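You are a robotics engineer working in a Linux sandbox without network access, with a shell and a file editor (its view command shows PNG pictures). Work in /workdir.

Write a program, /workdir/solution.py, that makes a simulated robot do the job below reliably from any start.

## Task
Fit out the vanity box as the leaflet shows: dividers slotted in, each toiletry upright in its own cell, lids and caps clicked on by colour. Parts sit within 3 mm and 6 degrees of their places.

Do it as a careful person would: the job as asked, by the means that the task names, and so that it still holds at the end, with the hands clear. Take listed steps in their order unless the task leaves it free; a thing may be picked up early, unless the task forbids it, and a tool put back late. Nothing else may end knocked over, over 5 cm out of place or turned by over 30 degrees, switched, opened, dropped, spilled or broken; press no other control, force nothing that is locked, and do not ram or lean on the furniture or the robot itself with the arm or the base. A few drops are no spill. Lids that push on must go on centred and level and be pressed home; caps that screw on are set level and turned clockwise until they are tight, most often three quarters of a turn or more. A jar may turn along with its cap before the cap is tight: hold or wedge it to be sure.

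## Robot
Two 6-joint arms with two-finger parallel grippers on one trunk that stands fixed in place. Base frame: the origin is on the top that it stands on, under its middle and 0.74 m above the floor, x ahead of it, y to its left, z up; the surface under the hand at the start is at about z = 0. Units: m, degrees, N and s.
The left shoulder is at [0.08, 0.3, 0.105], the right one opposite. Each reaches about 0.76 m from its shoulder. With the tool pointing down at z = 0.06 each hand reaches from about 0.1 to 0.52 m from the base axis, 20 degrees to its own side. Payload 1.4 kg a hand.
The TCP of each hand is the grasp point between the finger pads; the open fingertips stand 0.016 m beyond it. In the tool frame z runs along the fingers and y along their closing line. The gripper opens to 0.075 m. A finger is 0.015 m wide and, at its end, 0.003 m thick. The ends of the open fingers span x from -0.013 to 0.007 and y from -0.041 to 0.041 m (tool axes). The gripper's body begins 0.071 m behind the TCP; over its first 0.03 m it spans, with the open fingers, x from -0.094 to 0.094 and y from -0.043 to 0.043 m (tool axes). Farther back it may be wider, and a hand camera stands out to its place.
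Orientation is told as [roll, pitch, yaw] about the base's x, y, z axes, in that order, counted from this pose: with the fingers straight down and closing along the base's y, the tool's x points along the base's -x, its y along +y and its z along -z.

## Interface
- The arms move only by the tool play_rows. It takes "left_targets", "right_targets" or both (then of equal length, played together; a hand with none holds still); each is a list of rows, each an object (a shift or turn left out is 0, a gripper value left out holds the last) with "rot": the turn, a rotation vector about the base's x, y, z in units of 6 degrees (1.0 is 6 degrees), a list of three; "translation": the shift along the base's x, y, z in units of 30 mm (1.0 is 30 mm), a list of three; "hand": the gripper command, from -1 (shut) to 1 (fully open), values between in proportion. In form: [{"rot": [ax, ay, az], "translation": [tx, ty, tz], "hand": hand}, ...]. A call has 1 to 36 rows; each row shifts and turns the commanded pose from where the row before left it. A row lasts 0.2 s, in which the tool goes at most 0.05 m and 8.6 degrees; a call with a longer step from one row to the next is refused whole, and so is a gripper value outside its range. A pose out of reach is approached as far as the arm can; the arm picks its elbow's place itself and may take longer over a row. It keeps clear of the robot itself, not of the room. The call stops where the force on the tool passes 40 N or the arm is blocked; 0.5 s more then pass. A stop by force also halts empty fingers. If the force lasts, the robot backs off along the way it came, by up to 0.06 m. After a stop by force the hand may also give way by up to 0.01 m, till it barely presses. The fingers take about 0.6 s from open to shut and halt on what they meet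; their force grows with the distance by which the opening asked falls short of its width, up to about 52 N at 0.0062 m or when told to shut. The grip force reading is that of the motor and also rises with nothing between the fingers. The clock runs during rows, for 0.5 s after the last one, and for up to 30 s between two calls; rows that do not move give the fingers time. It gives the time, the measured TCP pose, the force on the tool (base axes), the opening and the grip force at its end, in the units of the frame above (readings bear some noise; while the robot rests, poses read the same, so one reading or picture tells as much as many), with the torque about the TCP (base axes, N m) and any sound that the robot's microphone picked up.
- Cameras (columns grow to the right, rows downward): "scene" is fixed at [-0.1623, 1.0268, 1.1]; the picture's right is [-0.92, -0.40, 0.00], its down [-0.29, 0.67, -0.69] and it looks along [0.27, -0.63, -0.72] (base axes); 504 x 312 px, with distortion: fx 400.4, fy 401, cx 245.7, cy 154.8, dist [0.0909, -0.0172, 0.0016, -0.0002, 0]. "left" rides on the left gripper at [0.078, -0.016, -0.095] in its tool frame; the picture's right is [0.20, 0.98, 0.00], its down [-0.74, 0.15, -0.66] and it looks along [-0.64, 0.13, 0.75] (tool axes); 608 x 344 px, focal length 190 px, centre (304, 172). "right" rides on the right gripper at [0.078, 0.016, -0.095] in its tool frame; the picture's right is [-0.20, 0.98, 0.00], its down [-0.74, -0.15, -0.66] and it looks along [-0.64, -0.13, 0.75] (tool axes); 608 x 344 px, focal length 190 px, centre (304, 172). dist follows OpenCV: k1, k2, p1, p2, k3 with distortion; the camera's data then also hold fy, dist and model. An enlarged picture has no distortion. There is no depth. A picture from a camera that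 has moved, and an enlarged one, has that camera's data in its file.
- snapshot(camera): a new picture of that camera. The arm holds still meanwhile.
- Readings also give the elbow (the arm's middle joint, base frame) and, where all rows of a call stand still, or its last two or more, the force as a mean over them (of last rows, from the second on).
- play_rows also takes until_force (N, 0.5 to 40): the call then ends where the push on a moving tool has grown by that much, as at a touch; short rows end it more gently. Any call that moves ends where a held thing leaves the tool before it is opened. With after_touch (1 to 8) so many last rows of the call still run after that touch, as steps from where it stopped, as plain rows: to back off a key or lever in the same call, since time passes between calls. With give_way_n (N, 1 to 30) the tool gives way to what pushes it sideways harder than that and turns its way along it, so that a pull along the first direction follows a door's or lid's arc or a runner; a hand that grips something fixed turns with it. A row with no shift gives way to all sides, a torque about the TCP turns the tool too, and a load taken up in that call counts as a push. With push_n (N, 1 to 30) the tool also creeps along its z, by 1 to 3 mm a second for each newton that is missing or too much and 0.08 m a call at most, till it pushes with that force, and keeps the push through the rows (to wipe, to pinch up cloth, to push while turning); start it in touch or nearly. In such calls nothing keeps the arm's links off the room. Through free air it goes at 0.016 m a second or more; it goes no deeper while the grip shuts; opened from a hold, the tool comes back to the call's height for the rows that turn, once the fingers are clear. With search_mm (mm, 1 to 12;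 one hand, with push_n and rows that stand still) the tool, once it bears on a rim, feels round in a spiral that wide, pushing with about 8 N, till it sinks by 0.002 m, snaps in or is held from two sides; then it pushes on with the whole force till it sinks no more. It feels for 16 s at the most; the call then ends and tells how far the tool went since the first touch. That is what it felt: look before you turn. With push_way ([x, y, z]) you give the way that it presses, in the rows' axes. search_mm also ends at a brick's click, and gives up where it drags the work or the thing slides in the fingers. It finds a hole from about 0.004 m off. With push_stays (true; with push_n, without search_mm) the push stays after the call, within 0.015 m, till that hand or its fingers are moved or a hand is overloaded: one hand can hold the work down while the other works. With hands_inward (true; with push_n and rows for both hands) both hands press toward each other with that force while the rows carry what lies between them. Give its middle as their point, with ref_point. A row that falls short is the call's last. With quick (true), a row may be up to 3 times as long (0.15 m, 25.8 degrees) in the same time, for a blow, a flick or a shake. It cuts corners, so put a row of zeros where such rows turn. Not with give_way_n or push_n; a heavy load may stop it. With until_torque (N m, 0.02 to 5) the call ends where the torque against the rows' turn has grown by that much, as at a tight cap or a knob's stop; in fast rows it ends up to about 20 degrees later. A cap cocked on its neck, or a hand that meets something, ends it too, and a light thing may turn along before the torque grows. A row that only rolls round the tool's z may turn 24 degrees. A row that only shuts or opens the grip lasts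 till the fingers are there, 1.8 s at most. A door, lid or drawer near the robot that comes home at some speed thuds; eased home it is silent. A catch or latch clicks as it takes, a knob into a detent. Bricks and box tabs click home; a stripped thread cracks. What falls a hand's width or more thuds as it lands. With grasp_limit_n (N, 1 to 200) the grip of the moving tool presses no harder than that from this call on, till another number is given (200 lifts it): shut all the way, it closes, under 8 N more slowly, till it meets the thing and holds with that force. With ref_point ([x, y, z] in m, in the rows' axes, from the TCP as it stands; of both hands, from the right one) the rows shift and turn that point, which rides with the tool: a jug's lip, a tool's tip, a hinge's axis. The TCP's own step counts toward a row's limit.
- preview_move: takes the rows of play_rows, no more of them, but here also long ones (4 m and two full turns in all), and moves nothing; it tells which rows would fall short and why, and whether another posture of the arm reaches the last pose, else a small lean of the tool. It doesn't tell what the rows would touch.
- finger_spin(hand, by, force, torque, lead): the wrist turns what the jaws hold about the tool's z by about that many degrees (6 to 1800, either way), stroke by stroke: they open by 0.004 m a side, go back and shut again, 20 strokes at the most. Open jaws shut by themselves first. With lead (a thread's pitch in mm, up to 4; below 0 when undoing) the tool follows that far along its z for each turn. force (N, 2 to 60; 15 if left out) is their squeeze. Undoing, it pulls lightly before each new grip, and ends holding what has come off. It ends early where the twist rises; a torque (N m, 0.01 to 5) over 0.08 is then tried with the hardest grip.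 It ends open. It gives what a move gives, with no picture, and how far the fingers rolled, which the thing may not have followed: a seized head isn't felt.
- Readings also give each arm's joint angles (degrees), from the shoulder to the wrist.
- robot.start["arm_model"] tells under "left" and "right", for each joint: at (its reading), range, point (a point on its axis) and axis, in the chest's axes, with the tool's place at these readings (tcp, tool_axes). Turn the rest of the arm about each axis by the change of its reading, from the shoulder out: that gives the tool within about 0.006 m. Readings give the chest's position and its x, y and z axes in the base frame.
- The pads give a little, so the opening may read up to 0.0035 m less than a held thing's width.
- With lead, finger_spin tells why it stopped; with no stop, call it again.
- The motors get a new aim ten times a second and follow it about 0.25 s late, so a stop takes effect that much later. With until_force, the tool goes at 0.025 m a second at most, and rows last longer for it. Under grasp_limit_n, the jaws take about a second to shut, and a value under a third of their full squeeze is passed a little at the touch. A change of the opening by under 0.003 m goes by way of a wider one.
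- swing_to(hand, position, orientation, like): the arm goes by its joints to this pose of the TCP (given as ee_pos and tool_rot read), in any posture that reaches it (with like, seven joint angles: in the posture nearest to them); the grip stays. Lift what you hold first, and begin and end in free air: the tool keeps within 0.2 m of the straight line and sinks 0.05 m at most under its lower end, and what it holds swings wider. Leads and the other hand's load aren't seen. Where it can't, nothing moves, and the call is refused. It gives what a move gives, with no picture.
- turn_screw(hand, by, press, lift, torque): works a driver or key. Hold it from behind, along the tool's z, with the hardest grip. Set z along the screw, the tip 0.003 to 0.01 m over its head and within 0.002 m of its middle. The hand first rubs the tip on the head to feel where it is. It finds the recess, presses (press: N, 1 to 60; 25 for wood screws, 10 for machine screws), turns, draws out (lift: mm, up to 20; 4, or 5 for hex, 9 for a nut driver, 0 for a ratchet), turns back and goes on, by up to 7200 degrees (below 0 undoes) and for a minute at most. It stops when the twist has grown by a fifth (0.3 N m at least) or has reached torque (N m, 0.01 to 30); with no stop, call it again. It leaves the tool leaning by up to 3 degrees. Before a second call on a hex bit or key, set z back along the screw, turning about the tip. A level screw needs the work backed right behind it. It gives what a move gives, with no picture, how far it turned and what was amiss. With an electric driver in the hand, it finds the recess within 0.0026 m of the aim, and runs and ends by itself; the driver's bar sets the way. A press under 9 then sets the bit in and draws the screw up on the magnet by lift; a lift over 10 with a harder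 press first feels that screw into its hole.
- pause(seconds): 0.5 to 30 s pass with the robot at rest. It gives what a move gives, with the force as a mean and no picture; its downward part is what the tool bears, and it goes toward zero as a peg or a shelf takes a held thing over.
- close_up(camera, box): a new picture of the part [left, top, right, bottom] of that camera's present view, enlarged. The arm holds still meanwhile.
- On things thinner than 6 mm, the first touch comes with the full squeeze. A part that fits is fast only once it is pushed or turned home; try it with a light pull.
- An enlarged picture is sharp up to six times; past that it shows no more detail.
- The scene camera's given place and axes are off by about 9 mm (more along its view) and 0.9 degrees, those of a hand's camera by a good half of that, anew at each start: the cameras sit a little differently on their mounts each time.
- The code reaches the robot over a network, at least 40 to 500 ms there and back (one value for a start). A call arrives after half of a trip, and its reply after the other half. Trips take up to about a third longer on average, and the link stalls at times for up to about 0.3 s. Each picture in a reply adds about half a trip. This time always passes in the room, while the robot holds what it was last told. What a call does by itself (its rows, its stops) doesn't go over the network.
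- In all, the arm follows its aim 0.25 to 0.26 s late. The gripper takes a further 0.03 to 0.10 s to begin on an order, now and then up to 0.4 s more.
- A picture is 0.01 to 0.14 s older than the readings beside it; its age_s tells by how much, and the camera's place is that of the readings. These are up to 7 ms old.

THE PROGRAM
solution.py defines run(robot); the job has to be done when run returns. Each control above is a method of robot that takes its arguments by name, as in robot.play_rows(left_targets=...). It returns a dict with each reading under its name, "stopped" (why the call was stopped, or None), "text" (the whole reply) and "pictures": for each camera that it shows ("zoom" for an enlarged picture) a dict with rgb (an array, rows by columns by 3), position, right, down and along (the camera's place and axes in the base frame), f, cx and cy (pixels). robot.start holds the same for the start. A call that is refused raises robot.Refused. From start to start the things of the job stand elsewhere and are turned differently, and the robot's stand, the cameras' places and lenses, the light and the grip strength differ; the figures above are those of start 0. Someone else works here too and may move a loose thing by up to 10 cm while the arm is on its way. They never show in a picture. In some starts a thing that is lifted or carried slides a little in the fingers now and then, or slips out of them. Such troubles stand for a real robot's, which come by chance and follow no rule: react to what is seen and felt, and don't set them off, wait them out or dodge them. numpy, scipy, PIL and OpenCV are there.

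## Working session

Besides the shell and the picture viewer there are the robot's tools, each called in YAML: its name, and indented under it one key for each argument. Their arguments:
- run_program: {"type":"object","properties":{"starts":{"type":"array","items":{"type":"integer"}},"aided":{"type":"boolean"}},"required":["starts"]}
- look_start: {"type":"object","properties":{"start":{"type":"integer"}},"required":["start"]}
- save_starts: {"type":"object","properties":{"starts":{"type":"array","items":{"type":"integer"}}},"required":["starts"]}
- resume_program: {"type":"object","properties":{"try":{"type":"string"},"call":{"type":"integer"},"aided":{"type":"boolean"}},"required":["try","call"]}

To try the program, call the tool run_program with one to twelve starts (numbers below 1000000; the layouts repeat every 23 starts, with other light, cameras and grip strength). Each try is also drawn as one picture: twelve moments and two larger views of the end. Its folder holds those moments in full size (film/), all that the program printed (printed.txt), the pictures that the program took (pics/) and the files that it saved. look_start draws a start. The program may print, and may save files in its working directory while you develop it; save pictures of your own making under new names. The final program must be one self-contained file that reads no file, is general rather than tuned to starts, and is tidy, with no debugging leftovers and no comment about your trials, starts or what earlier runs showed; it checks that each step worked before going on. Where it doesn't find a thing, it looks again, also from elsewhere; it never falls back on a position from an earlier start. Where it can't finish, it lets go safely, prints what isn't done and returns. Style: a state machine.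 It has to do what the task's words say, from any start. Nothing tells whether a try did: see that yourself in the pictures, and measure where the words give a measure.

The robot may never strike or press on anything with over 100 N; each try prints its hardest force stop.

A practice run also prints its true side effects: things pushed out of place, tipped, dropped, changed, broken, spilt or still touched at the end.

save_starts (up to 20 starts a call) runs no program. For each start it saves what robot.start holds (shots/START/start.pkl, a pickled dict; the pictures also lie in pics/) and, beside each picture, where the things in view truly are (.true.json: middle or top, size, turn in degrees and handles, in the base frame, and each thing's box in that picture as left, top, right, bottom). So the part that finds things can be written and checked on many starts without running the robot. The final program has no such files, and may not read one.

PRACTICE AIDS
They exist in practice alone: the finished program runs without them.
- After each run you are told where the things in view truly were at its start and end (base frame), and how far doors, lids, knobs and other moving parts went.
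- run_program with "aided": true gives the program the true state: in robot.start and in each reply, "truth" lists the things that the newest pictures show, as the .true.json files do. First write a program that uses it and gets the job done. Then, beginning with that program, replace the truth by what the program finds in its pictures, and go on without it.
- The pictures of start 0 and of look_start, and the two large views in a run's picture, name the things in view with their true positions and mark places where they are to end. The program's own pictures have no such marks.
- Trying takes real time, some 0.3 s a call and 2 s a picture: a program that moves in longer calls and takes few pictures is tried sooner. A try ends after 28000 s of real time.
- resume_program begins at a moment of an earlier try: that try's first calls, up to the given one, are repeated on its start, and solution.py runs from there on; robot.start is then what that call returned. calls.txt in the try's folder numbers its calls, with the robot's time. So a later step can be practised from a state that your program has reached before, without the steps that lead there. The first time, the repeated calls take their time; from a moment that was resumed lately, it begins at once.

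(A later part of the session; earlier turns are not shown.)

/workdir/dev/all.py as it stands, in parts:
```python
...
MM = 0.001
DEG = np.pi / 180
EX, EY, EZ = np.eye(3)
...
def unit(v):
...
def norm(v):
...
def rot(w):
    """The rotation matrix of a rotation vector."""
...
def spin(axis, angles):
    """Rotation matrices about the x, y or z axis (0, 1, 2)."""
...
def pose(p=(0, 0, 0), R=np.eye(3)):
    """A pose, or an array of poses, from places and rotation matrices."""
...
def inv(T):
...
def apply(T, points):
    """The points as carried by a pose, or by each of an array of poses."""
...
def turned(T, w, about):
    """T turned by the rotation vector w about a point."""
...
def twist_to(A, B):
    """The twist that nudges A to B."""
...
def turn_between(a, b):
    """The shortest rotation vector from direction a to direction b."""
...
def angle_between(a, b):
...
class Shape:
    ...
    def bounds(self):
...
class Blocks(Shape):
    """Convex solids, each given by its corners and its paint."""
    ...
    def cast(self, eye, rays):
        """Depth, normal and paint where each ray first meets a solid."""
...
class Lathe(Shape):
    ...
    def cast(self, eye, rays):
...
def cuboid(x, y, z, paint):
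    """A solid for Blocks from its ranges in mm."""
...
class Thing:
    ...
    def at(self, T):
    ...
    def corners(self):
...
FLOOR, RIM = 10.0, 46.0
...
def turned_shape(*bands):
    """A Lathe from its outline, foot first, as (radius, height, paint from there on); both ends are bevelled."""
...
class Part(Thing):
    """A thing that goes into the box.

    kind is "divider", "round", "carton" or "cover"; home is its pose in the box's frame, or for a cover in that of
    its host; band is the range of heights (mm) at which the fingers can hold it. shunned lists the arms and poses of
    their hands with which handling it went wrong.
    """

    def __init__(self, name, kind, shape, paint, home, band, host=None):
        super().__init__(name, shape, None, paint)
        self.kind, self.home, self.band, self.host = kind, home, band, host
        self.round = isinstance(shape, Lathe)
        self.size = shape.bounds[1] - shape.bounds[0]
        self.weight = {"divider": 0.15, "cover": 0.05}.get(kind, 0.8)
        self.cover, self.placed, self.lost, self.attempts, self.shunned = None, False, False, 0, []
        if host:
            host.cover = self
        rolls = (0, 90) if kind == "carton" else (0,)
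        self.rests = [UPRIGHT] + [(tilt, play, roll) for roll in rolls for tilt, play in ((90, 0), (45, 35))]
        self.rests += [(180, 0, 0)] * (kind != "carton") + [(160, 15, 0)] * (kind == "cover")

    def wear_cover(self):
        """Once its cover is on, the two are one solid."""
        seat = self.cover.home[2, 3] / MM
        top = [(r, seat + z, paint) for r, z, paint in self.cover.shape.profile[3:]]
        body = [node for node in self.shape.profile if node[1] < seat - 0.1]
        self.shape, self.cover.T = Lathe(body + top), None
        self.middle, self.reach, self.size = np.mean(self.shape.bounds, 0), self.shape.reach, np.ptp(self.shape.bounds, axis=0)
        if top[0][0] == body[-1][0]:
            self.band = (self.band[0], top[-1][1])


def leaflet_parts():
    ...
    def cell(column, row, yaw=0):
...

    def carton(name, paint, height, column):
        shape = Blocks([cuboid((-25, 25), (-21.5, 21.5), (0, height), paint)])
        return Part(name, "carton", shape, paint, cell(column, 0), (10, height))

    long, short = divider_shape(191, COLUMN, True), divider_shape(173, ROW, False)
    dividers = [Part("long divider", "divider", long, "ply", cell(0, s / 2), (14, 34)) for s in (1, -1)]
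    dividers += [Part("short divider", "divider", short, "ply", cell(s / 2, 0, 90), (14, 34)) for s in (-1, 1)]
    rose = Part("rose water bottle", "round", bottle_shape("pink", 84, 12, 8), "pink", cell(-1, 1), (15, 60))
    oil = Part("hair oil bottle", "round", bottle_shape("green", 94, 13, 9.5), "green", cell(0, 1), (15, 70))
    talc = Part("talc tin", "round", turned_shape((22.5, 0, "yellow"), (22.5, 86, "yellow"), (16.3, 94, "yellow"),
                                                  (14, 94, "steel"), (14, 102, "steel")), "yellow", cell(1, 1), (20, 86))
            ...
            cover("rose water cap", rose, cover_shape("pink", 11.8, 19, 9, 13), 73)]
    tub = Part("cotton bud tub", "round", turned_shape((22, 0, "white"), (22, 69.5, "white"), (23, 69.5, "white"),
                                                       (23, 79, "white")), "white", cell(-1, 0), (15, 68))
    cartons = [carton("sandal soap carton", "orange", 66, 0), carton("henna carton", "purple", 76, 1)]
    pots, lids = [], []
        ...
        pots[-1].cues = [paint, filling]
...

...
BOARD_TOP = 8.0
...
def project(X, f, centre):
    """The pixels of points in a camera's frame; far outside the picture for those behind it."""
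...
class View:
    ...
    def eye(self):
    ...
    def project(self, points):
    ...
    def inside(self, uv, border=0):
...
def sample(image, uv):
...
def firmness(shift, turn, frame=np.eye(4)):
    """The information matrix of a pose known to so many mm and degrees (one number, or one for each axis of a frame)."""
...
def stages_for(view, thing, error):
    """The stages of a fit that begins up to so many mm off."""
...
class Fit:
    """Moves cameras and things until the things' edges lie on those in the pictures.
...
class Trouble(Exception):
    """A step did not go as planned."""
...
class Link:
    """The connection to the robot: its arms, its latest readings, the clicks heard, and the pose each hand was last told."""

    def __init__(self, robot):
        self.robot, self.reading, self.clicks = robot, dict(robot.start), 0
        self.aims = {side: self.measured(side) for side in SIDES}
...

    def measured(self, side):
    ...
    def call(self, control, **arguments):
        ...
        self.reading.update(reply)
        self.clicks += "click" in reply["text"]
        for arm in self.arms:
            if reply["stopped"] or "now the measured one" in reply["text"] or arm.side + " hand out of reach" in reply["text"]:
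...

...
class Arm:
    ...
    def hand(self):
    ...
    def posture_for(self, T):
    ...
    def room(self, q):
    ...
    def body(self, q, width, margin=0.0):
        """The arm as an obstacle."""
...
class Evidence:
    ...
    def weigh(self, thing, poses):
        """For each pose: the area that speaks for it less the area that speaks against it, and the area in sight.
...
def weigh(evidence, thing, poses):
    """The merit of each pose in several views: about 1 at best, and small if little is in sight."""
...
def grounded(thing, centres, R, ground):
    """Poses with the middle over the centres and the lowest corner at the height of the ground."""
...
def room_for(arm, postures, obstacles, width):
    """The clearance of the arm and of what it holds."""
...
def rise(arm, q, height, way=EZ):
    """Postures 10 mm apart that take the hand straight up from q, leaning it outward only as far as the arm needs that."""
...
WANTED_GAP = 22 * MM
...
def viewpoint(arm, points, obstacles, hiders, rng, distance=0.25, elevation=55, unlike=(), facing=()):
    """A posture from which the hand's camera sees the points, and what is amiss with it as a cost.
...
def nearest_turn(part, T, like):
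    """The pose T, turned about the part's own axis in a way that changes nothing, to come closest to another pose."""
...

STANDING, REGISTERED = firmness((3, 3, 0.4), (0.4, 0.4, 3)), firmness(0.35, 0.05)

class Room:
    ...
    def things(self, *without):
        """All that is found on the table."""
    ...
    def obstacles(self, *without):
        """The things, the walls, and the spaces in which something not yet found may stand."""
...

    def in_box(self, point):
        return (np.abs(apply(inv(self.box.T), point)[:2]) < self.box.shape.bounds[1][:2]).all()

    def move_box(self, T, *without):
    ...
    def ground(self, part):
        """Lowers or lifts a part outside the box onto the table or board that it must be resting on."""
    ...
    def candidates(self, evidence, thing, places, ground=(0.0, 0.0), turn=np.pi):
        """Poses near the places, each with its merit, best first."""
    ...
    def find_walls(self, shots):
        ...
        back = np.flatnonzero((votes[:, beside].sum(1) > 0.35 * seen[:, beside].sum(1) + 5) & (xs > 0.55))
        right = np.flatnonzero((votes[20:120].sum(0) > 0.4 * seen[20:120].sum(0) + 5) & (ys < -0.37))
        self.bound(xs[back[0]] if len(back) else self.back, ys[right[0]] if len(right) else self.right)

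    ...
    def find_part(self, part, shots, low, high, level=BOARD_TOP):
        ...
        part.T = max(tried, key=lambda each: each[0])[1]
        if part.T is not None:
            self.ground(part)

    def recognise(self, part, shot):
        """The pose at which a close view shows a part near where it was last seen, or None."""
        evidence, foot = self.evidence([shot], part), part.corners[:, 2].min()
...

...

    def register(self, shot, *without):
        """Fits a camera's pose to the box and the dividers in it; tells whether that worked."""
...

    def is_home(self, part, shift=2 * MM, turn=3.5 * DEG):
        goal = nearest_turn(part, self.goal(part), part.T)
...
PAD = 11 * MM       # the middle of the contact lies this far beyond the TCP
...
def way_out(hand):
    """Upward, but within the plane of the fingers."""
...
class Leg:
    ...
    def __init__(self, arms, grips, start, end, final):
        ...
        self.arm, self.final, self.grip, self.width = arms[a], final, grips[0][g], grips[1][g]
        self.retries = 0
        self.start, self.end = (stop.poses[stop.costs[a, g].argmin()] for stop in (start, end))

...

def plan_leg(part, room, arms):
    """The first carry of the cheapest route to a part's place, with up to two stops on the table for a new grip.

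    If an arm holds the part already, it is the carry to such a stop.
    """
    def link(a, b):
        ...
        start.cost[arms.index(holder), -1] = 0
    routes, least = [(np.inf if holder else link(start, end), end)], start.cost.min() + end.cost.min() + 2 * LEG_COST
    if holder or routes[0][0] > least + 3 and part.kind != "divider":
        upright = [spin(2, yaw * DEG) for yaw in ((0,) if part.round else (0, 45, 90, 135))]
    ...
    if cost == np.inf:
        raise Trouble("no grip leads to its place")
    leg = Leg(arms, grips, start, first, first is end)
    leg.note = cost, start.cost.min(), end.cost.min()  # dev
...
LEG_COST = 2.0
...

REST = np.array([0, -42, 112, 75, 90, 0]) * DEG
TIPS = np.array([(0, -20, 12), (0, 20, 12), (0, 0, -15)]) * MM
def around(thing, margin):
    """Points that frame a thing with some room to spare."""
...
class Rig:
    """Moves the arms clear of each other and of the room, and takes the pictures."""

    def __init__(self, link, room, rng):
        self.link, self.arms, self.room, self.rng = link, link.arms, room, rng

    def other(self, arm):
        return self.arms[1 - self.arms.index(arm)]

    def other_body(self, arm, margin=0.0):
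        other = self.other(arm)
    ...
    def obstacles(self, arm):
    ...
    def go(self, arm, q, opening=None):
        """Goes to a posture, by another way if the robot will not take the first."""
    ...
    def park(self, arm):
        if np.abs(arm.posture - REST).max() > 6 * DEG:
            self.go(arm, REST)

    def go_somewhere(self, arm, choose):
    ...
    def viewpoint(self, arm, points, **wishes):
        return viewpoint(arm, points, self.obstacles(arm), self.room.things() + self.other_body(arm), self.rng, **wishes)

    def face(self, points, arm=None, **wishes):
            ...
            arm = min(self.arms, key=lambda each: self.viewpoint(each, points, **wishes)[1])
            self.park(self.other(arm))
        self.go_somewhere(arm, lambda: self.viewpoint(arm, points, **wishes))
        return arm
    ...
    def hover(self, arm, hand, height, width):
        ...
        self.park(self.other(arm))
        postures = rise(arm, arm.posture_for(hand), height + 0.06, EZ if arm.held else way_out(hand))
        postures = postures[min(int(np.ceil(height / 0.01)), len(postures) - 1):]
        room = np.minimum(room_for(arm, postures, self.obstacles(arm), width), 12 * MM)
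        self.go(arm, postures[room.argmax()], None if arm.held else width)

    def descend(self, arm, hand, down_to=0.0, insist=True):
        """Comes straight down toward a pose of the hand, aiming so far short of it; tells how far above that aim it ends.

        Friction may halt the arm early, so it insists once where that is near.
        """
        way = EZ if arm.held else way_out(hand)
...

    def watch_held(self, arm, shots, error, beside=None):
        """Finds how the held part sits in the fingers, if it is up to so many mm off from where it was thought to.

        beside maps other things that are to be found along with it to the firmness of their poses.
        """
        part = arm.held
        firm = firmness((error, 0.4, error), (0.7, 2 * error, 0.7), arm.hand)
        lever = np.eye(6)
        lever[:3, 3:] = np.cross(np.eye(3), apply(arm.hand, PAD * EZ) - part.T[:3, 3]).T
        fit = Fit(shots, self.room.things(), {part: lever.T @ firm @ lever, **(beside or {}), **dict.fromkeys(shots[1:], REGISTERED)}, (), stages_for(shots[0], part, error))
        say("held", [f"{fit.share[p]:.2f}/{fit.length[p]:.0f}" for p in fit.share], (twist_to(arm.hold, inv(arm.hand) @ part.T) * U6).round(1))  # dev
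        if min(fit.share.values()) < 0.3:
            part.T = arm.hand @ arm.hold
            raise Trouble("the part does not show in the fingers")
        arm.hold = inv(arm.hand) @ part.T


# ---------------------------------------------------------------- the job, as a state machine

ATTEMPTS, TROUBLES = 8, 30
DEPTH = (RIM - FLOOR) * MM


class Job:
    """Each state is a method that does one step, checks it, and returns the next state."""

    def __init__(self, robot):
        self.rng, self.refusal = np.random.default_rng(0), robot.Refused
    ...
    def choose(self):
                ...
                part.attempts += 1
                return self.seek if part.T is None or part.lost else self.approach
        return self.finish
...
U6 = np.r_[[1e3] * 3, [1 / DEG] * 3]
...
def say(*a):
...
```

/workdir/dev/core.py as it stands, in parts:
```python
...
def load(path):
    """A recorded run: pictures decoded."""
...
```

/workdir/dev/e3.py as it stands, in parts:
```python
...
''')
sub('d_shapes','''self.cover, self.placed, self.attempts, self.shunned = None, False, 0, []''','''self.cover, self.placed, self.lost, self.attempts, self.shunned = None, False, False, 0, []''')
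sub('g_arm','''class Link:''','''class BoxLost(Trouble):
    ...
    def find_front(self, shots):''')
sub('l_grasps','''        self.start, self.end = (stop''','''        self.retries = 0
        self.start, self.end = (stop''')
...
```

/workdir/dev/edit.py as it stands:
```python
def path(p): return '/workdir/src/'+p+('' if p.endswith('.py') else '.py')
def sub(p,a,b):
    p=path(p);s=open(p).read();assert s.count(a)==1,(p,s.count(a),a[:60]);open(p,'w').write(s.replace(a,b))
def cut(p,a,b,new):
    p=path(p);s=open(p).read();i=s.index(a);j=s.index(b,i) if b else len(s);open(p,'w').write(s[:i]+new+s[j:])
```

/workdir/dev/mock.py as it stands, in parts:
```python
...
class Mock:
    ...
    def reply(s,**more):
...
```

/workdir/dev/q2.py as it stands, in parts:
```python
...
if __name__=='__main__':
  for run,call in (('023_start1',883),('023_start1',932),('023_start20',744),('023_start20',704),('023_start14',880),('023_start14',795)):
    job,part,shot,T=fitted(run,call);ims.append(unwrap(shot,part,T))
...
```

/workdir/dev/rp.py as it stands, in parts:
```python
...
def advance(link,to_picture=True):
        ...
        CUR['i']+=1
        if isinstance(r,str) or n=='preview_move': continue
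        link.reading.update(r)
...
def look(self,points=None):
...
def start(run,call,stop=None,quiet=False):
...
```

View /workdir/dev/a.png

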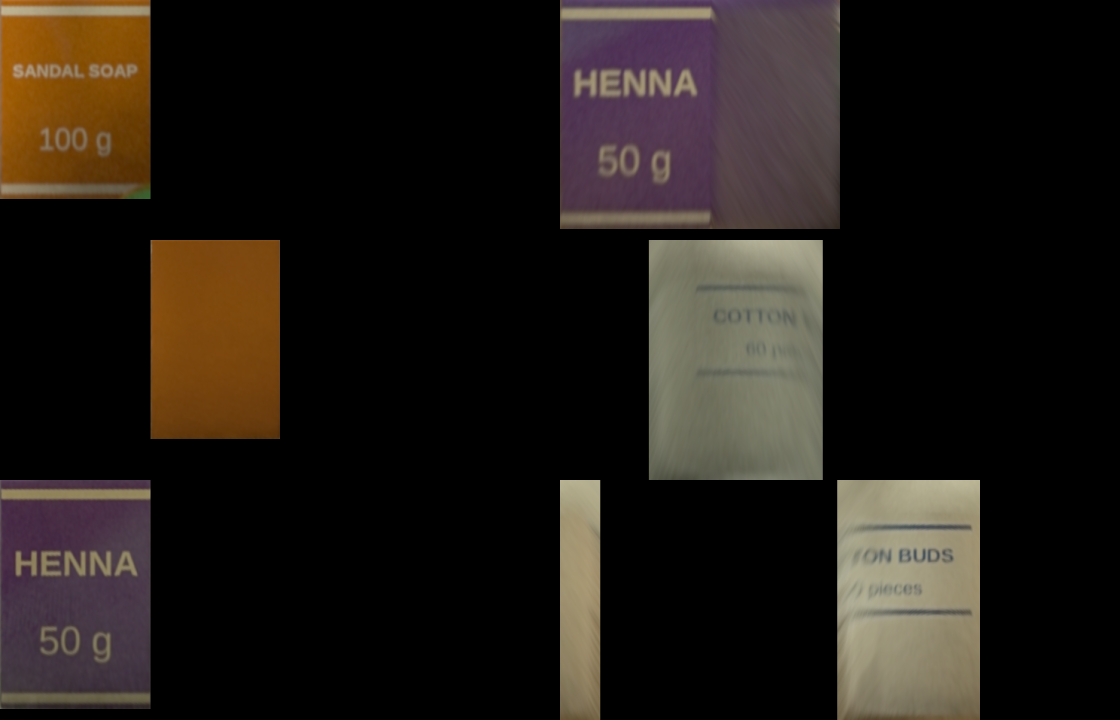

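```bash
cd /workdir/dev && cat > /tmp/e.py <<'E'
from edit import *
# sounds
sub('g_arm','its latest readings, the clicks heard, and the pose each hand was last told.','its latest readings, the covers heard to snap on, and the pose each hand was last told.')
sub('g_arm','self.robot, self.reading, self.clicks = robot','self.robot, self.reading, self.snaps = robot')
sub('g_arm','''        self.clicks += "click" in reply["text"]
''','''        heard = str(reply.get("heard"))
        self.snaps += ("snap" in heard or "click" in heard) - ("pop" in heard)
''')
# shapes: stripes and print
sub('d_shapes','''    its host; band is the range of heights (mm) at which the fingers can hold it. shunned lists the arms and poses of
    their hands with which handling it went wrong.
    """

    def __init__(self, name, kind, shape, paint, home, band, host=None):
        super().__init__(name, shape, None, paint)
        self.kind, self.home, self.band, self.host = kind, home, band, host
''','''    its host; band is the range of heights (mm) at which the fingers can hold it. Where only the print tells its top from
    its foot, lettering holds points (columns, rows, 3) that are printed on while those opposite in height are blank.
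    shunned lists the arms and poses of their hands with which handling it went wrong.
    """

    def __init__(self, name, kind, shape, paint, home, band, host=None, lettering=None):
        super().__init__(name, shape, None, paint)
        self.kind, self.home, self.band, self.host = kind, home, band, host
        self.lettering, self.top_known = lettering, lettering is None
''')
sub('d_shapes','''    def wear_cover(self):''','''    def reversed(self, T):
        """The pose T with top and foot exchanged."""
        return T @ pose(2 * self.middle, spin(0, np.pi))

    def wear_cover(self):''')
sub('d_shapes','''    def carton(name, paint, height, column):
        shape = Blocks([cuboid((-25, 25), (-21.5, 21.5), (0, height), paint)])
        return Part(name, "carton", shape, paint, cell(column, 0), (10, height))
''','''    def lettering(columns, low, high):
        return np.array([[(x, y, z) for z in np.arange(low, high)] for x, y in columns]) * MM

    def carton(name, paint, height, column):
        stripes = [cuboid((-24.8, 24.8), (-21.55, 21.55), (z - 1.8, z + 1.8), "any") for z in (4, height - 4)]
        shape = Blocks([cuboid((-25, 25), (-21.5, 21.5), (0, height), paint)] + stripes)
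        columns = itertools.product(np.r_[-20:-14, 15:21], (-21.5, 21.5))
        return Part(name, "carton", shape, paint, cell(column, 0), (10, height), None, lettering(columns, 0.64 * height - 6, 0.64 * height + 6))
''')
sub('d_shapes','''    tub = Part("cotton bud tub", "round", turned_shape((22, 0, "white"), (22, 69.5, "white"), (23, 69.5, "white"),
                                                       (23, 79, "white")), "white", cell(-1, 0), (15, 68))
''','''    tub_shape = turned_shape((22, 0, "white"), (22, 69.5, "white"), (23, 69.5, "white"), (23, 79, "white"))
    tub = Part("cotton bud tub", "round", tub_shape, "white", cell(-1, 0), (15, 68), None,
               lettering(22 * spin(2, np.arange(0, 360, 5) * DEG)[:, :2, 0], 48, 67))
''')
# room
sub('k_room','& (ys < -0.37))','& (ys < min(-0.37, self.box.T[1, 3] - 0.5)))')
sub('k_room','''        if part.T is not None:
            self.ground(part)

''','''        if part.T is not None:
            self.ground(part)
            part.top_known = part.lettering is None

''')
cut('k_room','    def recognise(','    def register(','''    def laid_flat(self, part, T):
        """The pose nearest to T at which a part rests flat on what is under its middle."""
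        up, centre = T[2, :3], apply(T, part.middle)
        if part.round:
            face = np.sign(up[2]) * EZ if abs(up[2]) > 0.7 else unit(up * [1, 1, 0])
        else:
            face = np.sign(up) * (np.abs(up) == np.abs(up).max())
        on_board = any(self.over(board, centre) for board in self.boards)
        level = FLOOR if self.in_box(centre) else BOARD_TOP * on_board
        return grounded(part, centre[None], (rot(turn_between(T[:3, :3] @ face, EZ)) @ T[:3, :3])[None], [level * MM])[0]

    def recognise(self, part, shot):
        """The pose at which a close view shows a part near where it was last seen, or None. A flat rest is preferred."""
        def trial(T, error, firm, bonus=0.0):
            thing = part.at(T)
            fit = Fit([shot], self.things(part) + [thing], {thing: firm}, (), stages_for(shot, thing, error))
            return fit.share[thing] + bonus, fit.length[thing], weigh(evidence, part, thing.T[None])[0], thing.T

        def best():
            longest = max(length for _, length, _, _ in tried) + 1
            return max(tried, key=lambda each: (each[0] - 0.3) * each[1] / longest + 0.5 * each[2])

        evidence, foot = self.evidence([shot], part), part.corners[:, 2].min()
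        if part.kind == "divider" and self.stands_upright(part):
            tried = [trial(part.T, 8, firmness((4, 4, 2), (0.7, 0.7, 1.5)))]
        else:
            found = self.candidates(evidence, part, [part.centre[:2]], (foot - 8 * MM, foot + 5 * MM))
            tried = [trial(part.T, 8, LOOSE)] + [trial(T, 3, LOOSE) for merit, T, _ in found if merit > found[0][0] - 0.25]
            tried += [trial(self.laid_flat(part, T), 6, FLAT, 0.05) for T in (part.T, best()[3])]
        share, _, merit, T = best()
        say("recognise", [f"{s:.2f}/{n:.0f}/{m:.2f}/t{angle_between(T[:3, 2], EZ) / DEG:.0f}" for s, n, m, T in tried])  # dev
        if share < 0.38 or merit < -0.05:
            return None
        return T if part.lettering is None else self.right_way_up(part, T, shot)

    def right_way_up(self, part, T, shot):
        """T or its reverse, whichever puts the part's lettering where the view shows print; else the one it had before."""
        poses, inks = [T, part.reversed(T)], []
        points = np.array([apply(each, part.lettering) for each in poses])
        to, uv = points - shot.eye, shot.project(points)
        depth = cast(shot.hiders + self.things(part) + [part.at(T)], shot.eye, unit(to).reshape(-1, 3))[1].reshape(to.shape[:3])
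        shown = (shot.inside(uv, 2) & (depth > norm(to) - 1.5 * MM) & (norm(np.diff(uv, axis=2)).min(2, keepdims=True) > 0.6)).all(2)
        for columns, seen in zip(uv, shown):
            if seen.sum() >= 5:
                colour = np.log(sample(shot.soft, columns[seen]) + 10)
                inks.append(np.abs(np.diff(colour, 2, axis=1)).mean())
        say("ink", np.round(inks, 4), shown.sum(1))  # dev
        if len(inks) == 2 and max(inks) > 2.2 * min(inks):
            part.top_known = True
            return poses[np.argmax(inks)]
        return poses[int(part.top_known and T[:3, 2] @ part.T[:3, 2] < -0.3)]

    def stands_upright(self, part):
        return part.T[2, 2] > np.cos(12 * DEG)

''')
sub('k_room','''    def in_box(self, point):
        return (np.abs(apply(inv(self.box.T), point)[:2]) < self.box.shape.bounds[1][:2]).all()
''','''    def over(self, thing, point):
        return (np.abs(apply(inv(thing.T), point)[:2]) < thing.shape.bounds[1][:2]).all()

    def in_box(self, point):
        return self.over(self.box, point)
''')
sub('k_room','''STANDING, REGISTERED = firmness((3, 3, 0.4), (0.4, 0.4, 3)), firmness(0.35, 0.05)''','''LOOSE, FLAT = firmness(8, 10), firmness((8, 8, 1.5), (0.4, 0.4, 10))
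STANDING, REGISTERED = firmness((3, 3, 0.4), (0.4, 0.4, 3)), firmness(0.35, 0.05)''')
sub('k_room','def is_home(self, part, shift=2 * MM, turn=3.5 * DEG):','def is_home(self, part, shift, turn=4.5 * DEG):')
E
python3 /tmp/e.py && cat > q3.py <<'E'
from rp import *
import time
for run in ('023_start1','023_start14','023_start20'):
  D=load(run);lines=open(f'/workdir/runs/{run}/say.txt').read().split('\n')
  calls=[int(l[1:l.index(']')]) for l in lines if '] recognise' in l]
  for c in calls:
    cp=max(k for k in D['states'] if k<c);S=pickle.loads(D['states'][cp])
    if S['part'] is None or S['state']!='approach' or S['part']<4: continue
    if len(sys.argv)>1 and S['part'] not in map(int,sys.argv[1].split(',')): continue
    job,state=start(run,cp,stop=10**9);part=job.part;CUR['i']=c-1
    for n,k,r,_ in D['log'][cp:c]:
        if isinstance(r,dict) and n!='preview_move': job.rig.link.reading.update(r)
    arm=[a for a in job.arms if a.side==D['log'][c-1][1]['camera']][0]
    if part.T is None: continue
    print(run,part.name,end=' ');t=time.time()
    shot=arm.look(around(part,12*MM));T=job.room.recognise(part,shot)
    print('    ->',None if T is None else ((twist_to(part.T,nearest_turn(part,T,part.T))*U6).round(1), round(angle_between(T[:3,2],EZ)/DEG,1)),part.top_known,round(time.time()-t,1))
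E
python3 q3.py 9,10,11 | cut -c1-230
```

```text
Traceback (most recent call last):
  File "/tmp/e.py", line 1, in <module>
    from edit import *
ModuleNotFoundError: No module named 'edit'
python3.13: can't open file '/workdir/dev/q3.py': [Errno 2] No such file or directory
```

```bash
cd /workdir/dev && PYTHONPATH=. python3 /tmp/e.py ; cat > q3.py <<'E'
from rp import *
import time
for run in ('023_start1','023_start14','023_start20'):
  D=load(run);lines=open(f'/workdir/runs/{run}/say.txt').read().split('\n')
  calls=[int(l[1:l.index(']')]) for l in lines if '] recognise' in l]
  for c in calls:
    cp=max(k for k in D['states'] if k<c);S=pickle.loads(D['states'][cp])
    if S['part'] is None or S['state']!='approach' or S['part']<4: continue
    if len(sys.argv)>1 and S['part'] not in map(int,sys.argv[1].split(',')): continue
    job,state=start(run,cp,stop=10**9);part=job.part;CUR['i']=c-1
    for n,k,r,_ in D['log'][cp:c]:
        if isinstance(r,dict) and n!='preview_move': job.rig.link.reading.update(r)
    arm=[a for a in job.arms if a.side==D['log'][c-1][1]['camera']][0]
    if part.T is None: continue
    print(run,part.name,end=' ');t=time.time()
    shot=arm.look(around(part,12*MM));T=job.room.recognise(part,shot)
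    print('    ->',None if T is None else ((twist_to(part.T,nearest_turn(part,T,part.T))*U6).round(1), round(angle_between(T[:3,2],EZ)/DEG,1)),part.top_known,round(time.time()-t,1))
E
python3 q3.py 9,10,11 | cut -c1-230
```

```text
023_start1 cotton bud tub [780] recognise ['0.19/1048/-0.22/t11', '0.51/870/0.48/t92', '0.17/705/0.23/t84', '0.23/965/-0.11/t0', '0.50/908/0.43/t90']
[780] ink [0.018 0.15 ] [27 21]
    -> (array([-19.8,  18.3,  20.1,  85.8, -22. ,  -1.1]), np.float64(87.6)) True 0.4
023_start1 cotton bud tub [783] recognise ['0.15/785/0.06/t8', '0.51/975/0.50/t83', '0.45/1218/0.52/t98', '0.35/960/0.41/t11', '0.34/1255/0.43/t169', '0.19/745/-0.01/t0', '0.84/938/0.55/t90']
[783] ink [0.131 0.019] [33 33]
    -> (array([-19.6,  16.5,  22.8,  87.8, -22.4,  -1.1]), np.float64(89.6)) True 0.6
023_start1 cotton bud tub [806] recognise ['0.29/1294/-0.07/t87', '0.63/1246/0.22/t89', '0.26/1290/0.21/t88', '0.28/702/0.08/t4', '0.15/852/0.19/t176', '0.28/1296/0.02/t90', '0.68/1264/0.21/t89']
[806] ink [0.011] [0 8]
    -> (array([ 22.2, -29.6,  -0.1,  -0.3,   0.2, -19.5]), np.float64(89.4)) False 0.5
023_start1 cotton bud tub [818] recognise ['0.60/1195/0.77/t92', '0.59/1188/0.80/t92', '0.84/988/0.56/t89', '0.63/1188/0.56/t89', '0.89/982/0.57/t89']
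[818] ink [0.174 0.024] [34 34]
    -> (array([  69.8,   33.8,    0.1,  -14.9,   24.6, -177.6]), np.float64(89.2)) True 0.4
023_start1 cotton bud tub [840] recognise ['0.60/1177/0.06/t92', '0.26/718/0.24/t79', '0.25/685/0.32/t88', '0.18/802/-0.06/t178', '0.65/1176/0.04/t91', '0.65/1173/0.09/t91']
[840] ink [0.008] [ 0 10]
    -> (array([-3.2,  4.2, -1.5,  0.4, -0.4, -0.3]), np.float64(90.9)) False 0.4
023_start1 sandal soap carton [889] recognise ['0.27/1586/0.13/t46', '0.40/1261/0.45/t88', '0.22/1435/0.46/t84', '0.20/1195/0.53/t88', '0.50/968/0.55/t82', '0.82/1495/0.62/t14', '0.34/1337/0.25/t90', '0.58/1266/0.47/t1']
[889] ink [0.235 0.048] [12 12]
    -> (array([ 18. ,  -7. , -14.9,  -6. , -46.8,   6.1]), np.float64(14.2)) True 0.5
023_start1 sandal soap carton [892] recognise ['0.32/1498/0.51/t46', '0.30/1333/0.49/t92', '0.28/926/0.59/t3', '0.26/812/0.54/t86', '0.83/1398/0.64/t14', '0.51/837/0.57/t96', '0.30/1206/0.39/t90', '0.43/1085/0.57/t0']
[892] ink [0.254 0.046] [12 12]
    -> (array([ 17.7,  -7.1, -15.4,  -5.8, -46.7,   6.3]), np.float64(14.3)) True 0.5
023_start1 henna carton [937] recognise ['0.12/994/-0.38/t7', '0.14/980/0.54/t93', '0.83/1316/0.59/t1', '0.22/752/0.25/t87', '0.17/978/0.44/t88', '0.15/948/0.37/t88', '0.14/1447/-0.49/t0', '0.88/1314/0.59/t0']
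[937] ink [0.171 0.021] [12 12]
    -> (array([ -7.8, -31.2,  -1.8,   1.5,   1.8, -47.9]), np.float64(0.5)) True 0.5
023_start1 henna carton [940] recognise ['0.15/1411/-0.35/t7', '0.43/1344/0.68/t85', '0.31/1260/0.65/t68', '0.30/972/0.64/t91', '0.13/1050/0.41/t90', '0.92/1170/0.63/t0', '0.20/1082/-0.24/t0', '0.98/1167/0.63/t0']
[940] ink [0.155 0.016] [12 12]
    -> (array([ -8.1, -31. ,  -1.3,   1.6,   1.5, -47.6]), np.float64(0.3)) True 0.5
023_start14 cotton bud tub [798] recognise ['0.29/1166/0.18/t2', '0.53/985/0.39/t4', '0.28/1002/0.45/t82', '0.79/990/0.47/t0', '0.55/1305/0.49/t178', '0.29/1040/0.06/t0', '0.86/988/0.45/t0']
[798] ink [0.149 0.016] [24 32]
    -> (array([ 12.8, -19.5,   0.8,  -0.3,  -0.5,   0. ]), np.float64(0.1)) True 0.4
023_start14 cotton bud tub [801] recognise ['0.17/1259/-0.11/t5', '0.24/698/0.51/t101', '0.22/935/0.38/t68', '0.51/1388/0.41/t178', '0.76/1088/0.37/t0', '0.19/1127/-0.15/t0', '0.80/1078/0.39/t0']
[801] ink [0.158 0.015] [21 31]
    -> (array([ 11.8, -22.7,  -0.3,  -0.4,  -0.3,   0. ]), np.float64(0.4)) True 0.4
023_start14 sandal soap carton [840] recognise ['0.81/1297/0.72/t0', '0.83/1371/0.66/t0', '0.36/1145/0.39/t89', '0.43/980/0.59/t86', '0.51/982/0.67/t91', '0.26/1606/0.49/t82', '0.90/1303/0.71/t0', '0.88/1306/0.66/t0']
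[840] ink [0.298 0.052] [12 12]
    -> (array([-4.5,  0.9, -1.3,  1.8,  0.9, -0.1]), np.float64(0.3)) True 0.4
023_start14 henna carton [885] recognise ['0.90/1435/0.68/t0', '0.42/1035/0.60/t89', '0.23/1075/0.59/t90', '0.39/1045/0.49/t89', '0.28/1222/0.52/t2', '0.55/901/0.52/t88', '0.95/1435/0.67/t0', '0.96/1435/0.67/t0']
[885] ink [0.25  0.036] [12 12]
    -> (array([-4.2, -2.3, -0.7,  0.5,  0.3, -0.8]), np.float64(0.3)) True 0.4
023_start20 cotton bud tub [707] recognise ['0.81/1115/0.37/t1', '0.26/915/0.54/t94', '0.32/1018/0.45/t36', '0.59/1445/0.45/t178', '0.80/1115/0.36/t1', '0.86/1110/0.35/t0', '0.86/1115/0.39/t0']
[707] ink [0.065 0.01 ] [17 31]
    -> (array([-0.3, -0. ,  1.1,  0.1,  0.8, -0. ]), np.float64(0.5)) True 0.4
023_start20 sandal soap carton [749] recognise ['1.00/906/0.69/t1', '0.59/937/0.58/t1', '1.00/909/0.71/t1', '1.00/906/0.69/t1', '0.39/945/0.64/t93', '0.48/988/0.60/t90', '1.05/908/0.69/t1', '1.05/909/0.71/t1']
[749] ink [] [0 0]
    -> (array([-1.8,  0.8,  0.4,  0.1, -0.2,  0.2]), np.float64(0.8)) False 0.6
023_start20 sandal soap carton [796] recognise ['0.82/997/0.34/t0', '0.87/1003/0.34/t0', '0.87/1003/0.34/t0']
[796] ink [0.147 0.037] [12 12]
    -> (array([ 2.7, -1.9,  2. , -0.2,  0.5,  0.4]), np.float64(0.1)) True 0.7
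023_start20 sandal soap carton [799] recognise ['0.67/1124/0.25/t0', '0.72/1129/0.24/t0', '0.72/1129/0.24/t0']
[799] ink [0.171 0.242] [12 12]
    -> (array([ 3.1, -2. ,  1.7, -0.3,  0.5,  0.2]), np.float64(0.1)) False 0.6
023_start20 sandal soap carton [819] recognise ['0.27/1282/0.25/t15', '0.43/1190/0.55/t90', '0.75/1116/0.45/t1', '0.84/1112/0.39/t1', '0.83/1109/0.39/t1']
[819] ink [0.066 0.028] [12 12]
    -> (array([  9.5,   3.5,  -0.4,   2.9, -10.3,  -0.3]), np.float64(0.7)) True 0.8
023_start20 sandal soap carton [822] recognise ['0.74/1000/0.28/t6', '0.74/1093/0.41/t0', '0.77/1096/0.41/t0', '0.79/1105/0.41/t0']
[822] ink [0.12  0.034] [12 12]
    -> (array([ 11.3,   4.2,  -0.9,   3. , -11. ,  -0.4]), np.float64(0.1)) True 0.7
023_start20 sandal soap carton [825] recognise ['0.61/1045/0.27/t0', '0.66/1039/0.27/t0', '0.67/1045/0.27/t0']
[825] ink [0.201 0.25 ] [12 12]
    -> (array([ 10.3,   4.3,  -1.6,   3.1, -10.7,  -0.2]), np.float64(0.2)) False 0.6
023_start20 henna carton [871] recognise ['0.53/838/0.20/t2', '0.47/994/0.25/t88', '0.95/1531/0.45/t90', '0.90/1383/0.54/t90', '0.21/815/0.36/t84', '0.44/1303/0.28/t1', '0.31/1342/-0.00/t1', '0.98/1549/0.47/t90']
[871] ink [0.193 0.042] [12 12]
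    -> (array([ -7. ,  39.6,  22.5,  89.8, -13.1,  19.9]), np.float64(90.1)) True 0.6
023_start20 henna carton [874] recognise ['0.27/1290/-0.11/t3', '0.22/1663/0.29/t9', '0.50/1023/0.13/t90', '0.48/971/0.15/t90', '0.50/1110/0.21/t89', '0.33/1788/0.09/t6', '0.27/1262/-0.13/t0', '1.00/1209/0.34/t90']
[874] ink [0.02 0.08] [12 12]
    -> (array([ -5.3,  41.1,  22. ,  89.9, -12.4,  19.9]), np.float64(90.1)) True 0.9
```

```bash
cd /workdir/dev && cat > /tmp/e.py <<'E'
from edit import *
sub('k_room','for T in (part.T, best()[3])]','for T in [part.T] + [each[3] for each in tried[1:]]]')
cut('k_room','        def best():','        evidence, foot =','')
sub('k_room','''        share, _, merit, T = best()
''','''        longest = max(length for _, length, _, _ in tried) + 1
        share, _, merit, T = max(tried, key=lambda each: (each[0] - 0.3) * each[1] / longest + 0.5 * each[2])
''')
sub('k_room','''        if len(inks) == 2 and max(inks) > 2.2 * min(inks):
            part.top_known = True
            return poses[np.argmax(inks)]
        return poses[int(part.top_known and T[:3, 2] @ part.T[:3, 2] < -0.3)]
''','''        if len(inks) == 2 and max(inks) > 3 * min(inks):
            part.top_known = True
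            return poses[np.argmax(inks)]
        along = T[:3, 2] @ part.T[:3, 2]
        part.top_known &= abs(along) > 0.7
        return poses[int(along < 0 and (part.top_known or not part.round))]
''')
# rig
sub('m_rig','''REST = np.array([0, -42, 112, 75, 90, 0]) * DEG''','''RESTS = np.array([(turn, -42, 112, 75, 90, 0) for turn in (0, -20, -40, -60)]) * DEG''')
sub('m_rig','''    """Moves the arms clear of each other and of the room, and takes the pictures."""

    def __init__(self, link, room, rng):
        self.link, self.arms, self.room, self.rng = link, link.arms, room, rng
''','''    """Moves the arms clear of each other and of the room, and takes the pictures.

    An arm's lane is the space in which it is about to go down and up; the other arm does not stop there.
    """

    def __init__(self, link, room, rng):
        self.link, self.arms, self.room, self.rng = link, link.arms, room, rng
        self.lanes = {arm: [] for arm in self.arms}
''')
sub('m_rig','''        if np.abs(arm.posture - REST).max() > 6 * DEG:
            self.go(arm, REST)
''','''        self.lanes[arm] = []
        room = np.minimum(room_for(arm, RESTS, self.room.obstacles() + self.lanes[self.other(arm)], arm.width), WANTED_GAP)
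        away = np.abs(RESTS - arm.posture).max(1)
        k = np.argmax(room + MM * (away < 6 * DEG))
        if away[k] > 6 * DEG:
            self.go(arm, RESTS[k])
''')
sub('m_rig','''        return viewpoint(arm, points, self.obstacles(arm), self.room.things()''','''        obstacles = self.obstacles(arm) + self.lanes[self.other(arm)]
        return viewpoint(arm, points, obstacles, self.room.things()''')
cut('m_rig','        self.park(self.other(arm))\n        postures = rise(','    def descend(','''        postures = rise(arm, arm.posture_for(hand), height + 0.06, EZ if arm.held else way_out(hand))
        self.lanes[arm] = [thing for q in postures[::4] for thing in arm.body(q, width, 15 * MM)]
        self.park(self.other(arm))
        postures = postures[min(int(np.ceil(height / 0.01)), len(postures) - 1):]
        room = np.minimum(room_for(arm, postures, self.obstacles(arm), width), 12 * MM)
        if room.max() < 0:
            raise Trouble("there is no room for the hand")
        self.go(arm, postures[room.argmax()], None if arm.held else width)

''')
cut('m_rig','    def watch_held(',None,'''    def watch_held(self, arm, shots, error, beside=None):
        """Finds how the held part sits in the fingers: at first up to so many mm off from where it was thought to, then farther.

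        beside maps other things that are to be found along with it to the firmness of their poses.
        """
        part, others, tried = arm.held, {**(beside or {}), **dict.fromkeys(shots[1:], REGISTERED)}, []
        before = {mover: mover.T for mover in [part, *others]}
        pad = apply(arm.hand, PAD * EZ)
        for error, swing in ((error, 0), (8, 0), (16, 0), (10, -20), (10, 20)):
            for mover, T in before.items():
                mover.T = T
            part.T = turned(part.T, swing * DEG * arm.hand[:3, 1], pad)
            lever = np.eye(6)
            lever[:3, 3:] = np.cross(np.eye(3), pad - part.T[:3, 3]).T
            firm = lever.T @ firmness((error, 0.4, error), (0.7, 2 * error, 0.7), arm.hand) @ lever
            fit = Fit(shots, self.room.things(), {part: firm, **others}, (), stages_for(shots[0], part, error))
            say("held", [f"{fit.share[p]:.2f}/{fit.length[p]:.0f}" for p in fit.share], (twist_to(arm.hold, inv(arm.hand) @ part.T) * U6).round(1))  # dev
            tried.append((min(fit.share.values()) - 0.04 * bool(tried), {mover: mover.T for mover in before}))
            if tried[-1][0] > 0.55:
                break
        share, poses = max([(0.3, before)] + tried, key=lambda each: each[0])
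        for mover, T in poses.items():
            mover.T = T
        if poses is before:
            raise Trouble("the part does not show in the fingers")
        arm.hold = inv(arm.hand) @ part.T
''')
# planner
sub('l_grasps','''        self.retries = 0
''','')
sub('l_grasps','def plan_leg(part, room, arms):','def plan_leg(part, room, arms, direct=True):')
sub('l_grasps','''    If an arm holds the part already, it is the carry to such a stop.
''','''    If an arm holds the part already, the route begins with that grip. There is no carry if there is no route.
''')
sub('l_grasps','''    routes, least = [(np.inf if holder else link(start, end), end)], start.cost.min() + end.cost.min() + 2 * LEG_COST
    if holder or routes[0][0] > least + 3 and part.kind != "divider":''','''    routes, least = [(link(start, end) if direct else np.inf, end)], start.cost.min() + end.cost.min() + 2 * LEG_COST
    if routes[0][0] > least + 3 and part.kind != "divider":''')
sub('l_grasps','''        raise Trouble("no grip leads to its place")
''','''        return None
''')
E
PYTHONPATH=. python3 /tmp/e.py; grep -n "REST\b" ../src/*.py *.py | grep -v all.py | head
```

```text
../src/h_search.py:15:            where = cv2.resize(where, tuple(view.size), interpolation=cv2.INTER_NEAREST)
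t1.py:14:        P,sp=plan_path(arm,REST,O,arm.width,rng);t1=time.time()
x6.py:7:REST = np.array([0, -42, 112, 75, 90, 0]) * DEG
x6.py:22:        go(arm, REST)
x6.py:73:        go(arm, REST)
x8.py:7:REST = np.array([0, -42, 112, 75, 90, 0]) * DEG
x8.py:22:        go(arm, REST)
x8.py:71:        go(arm, REST)
```

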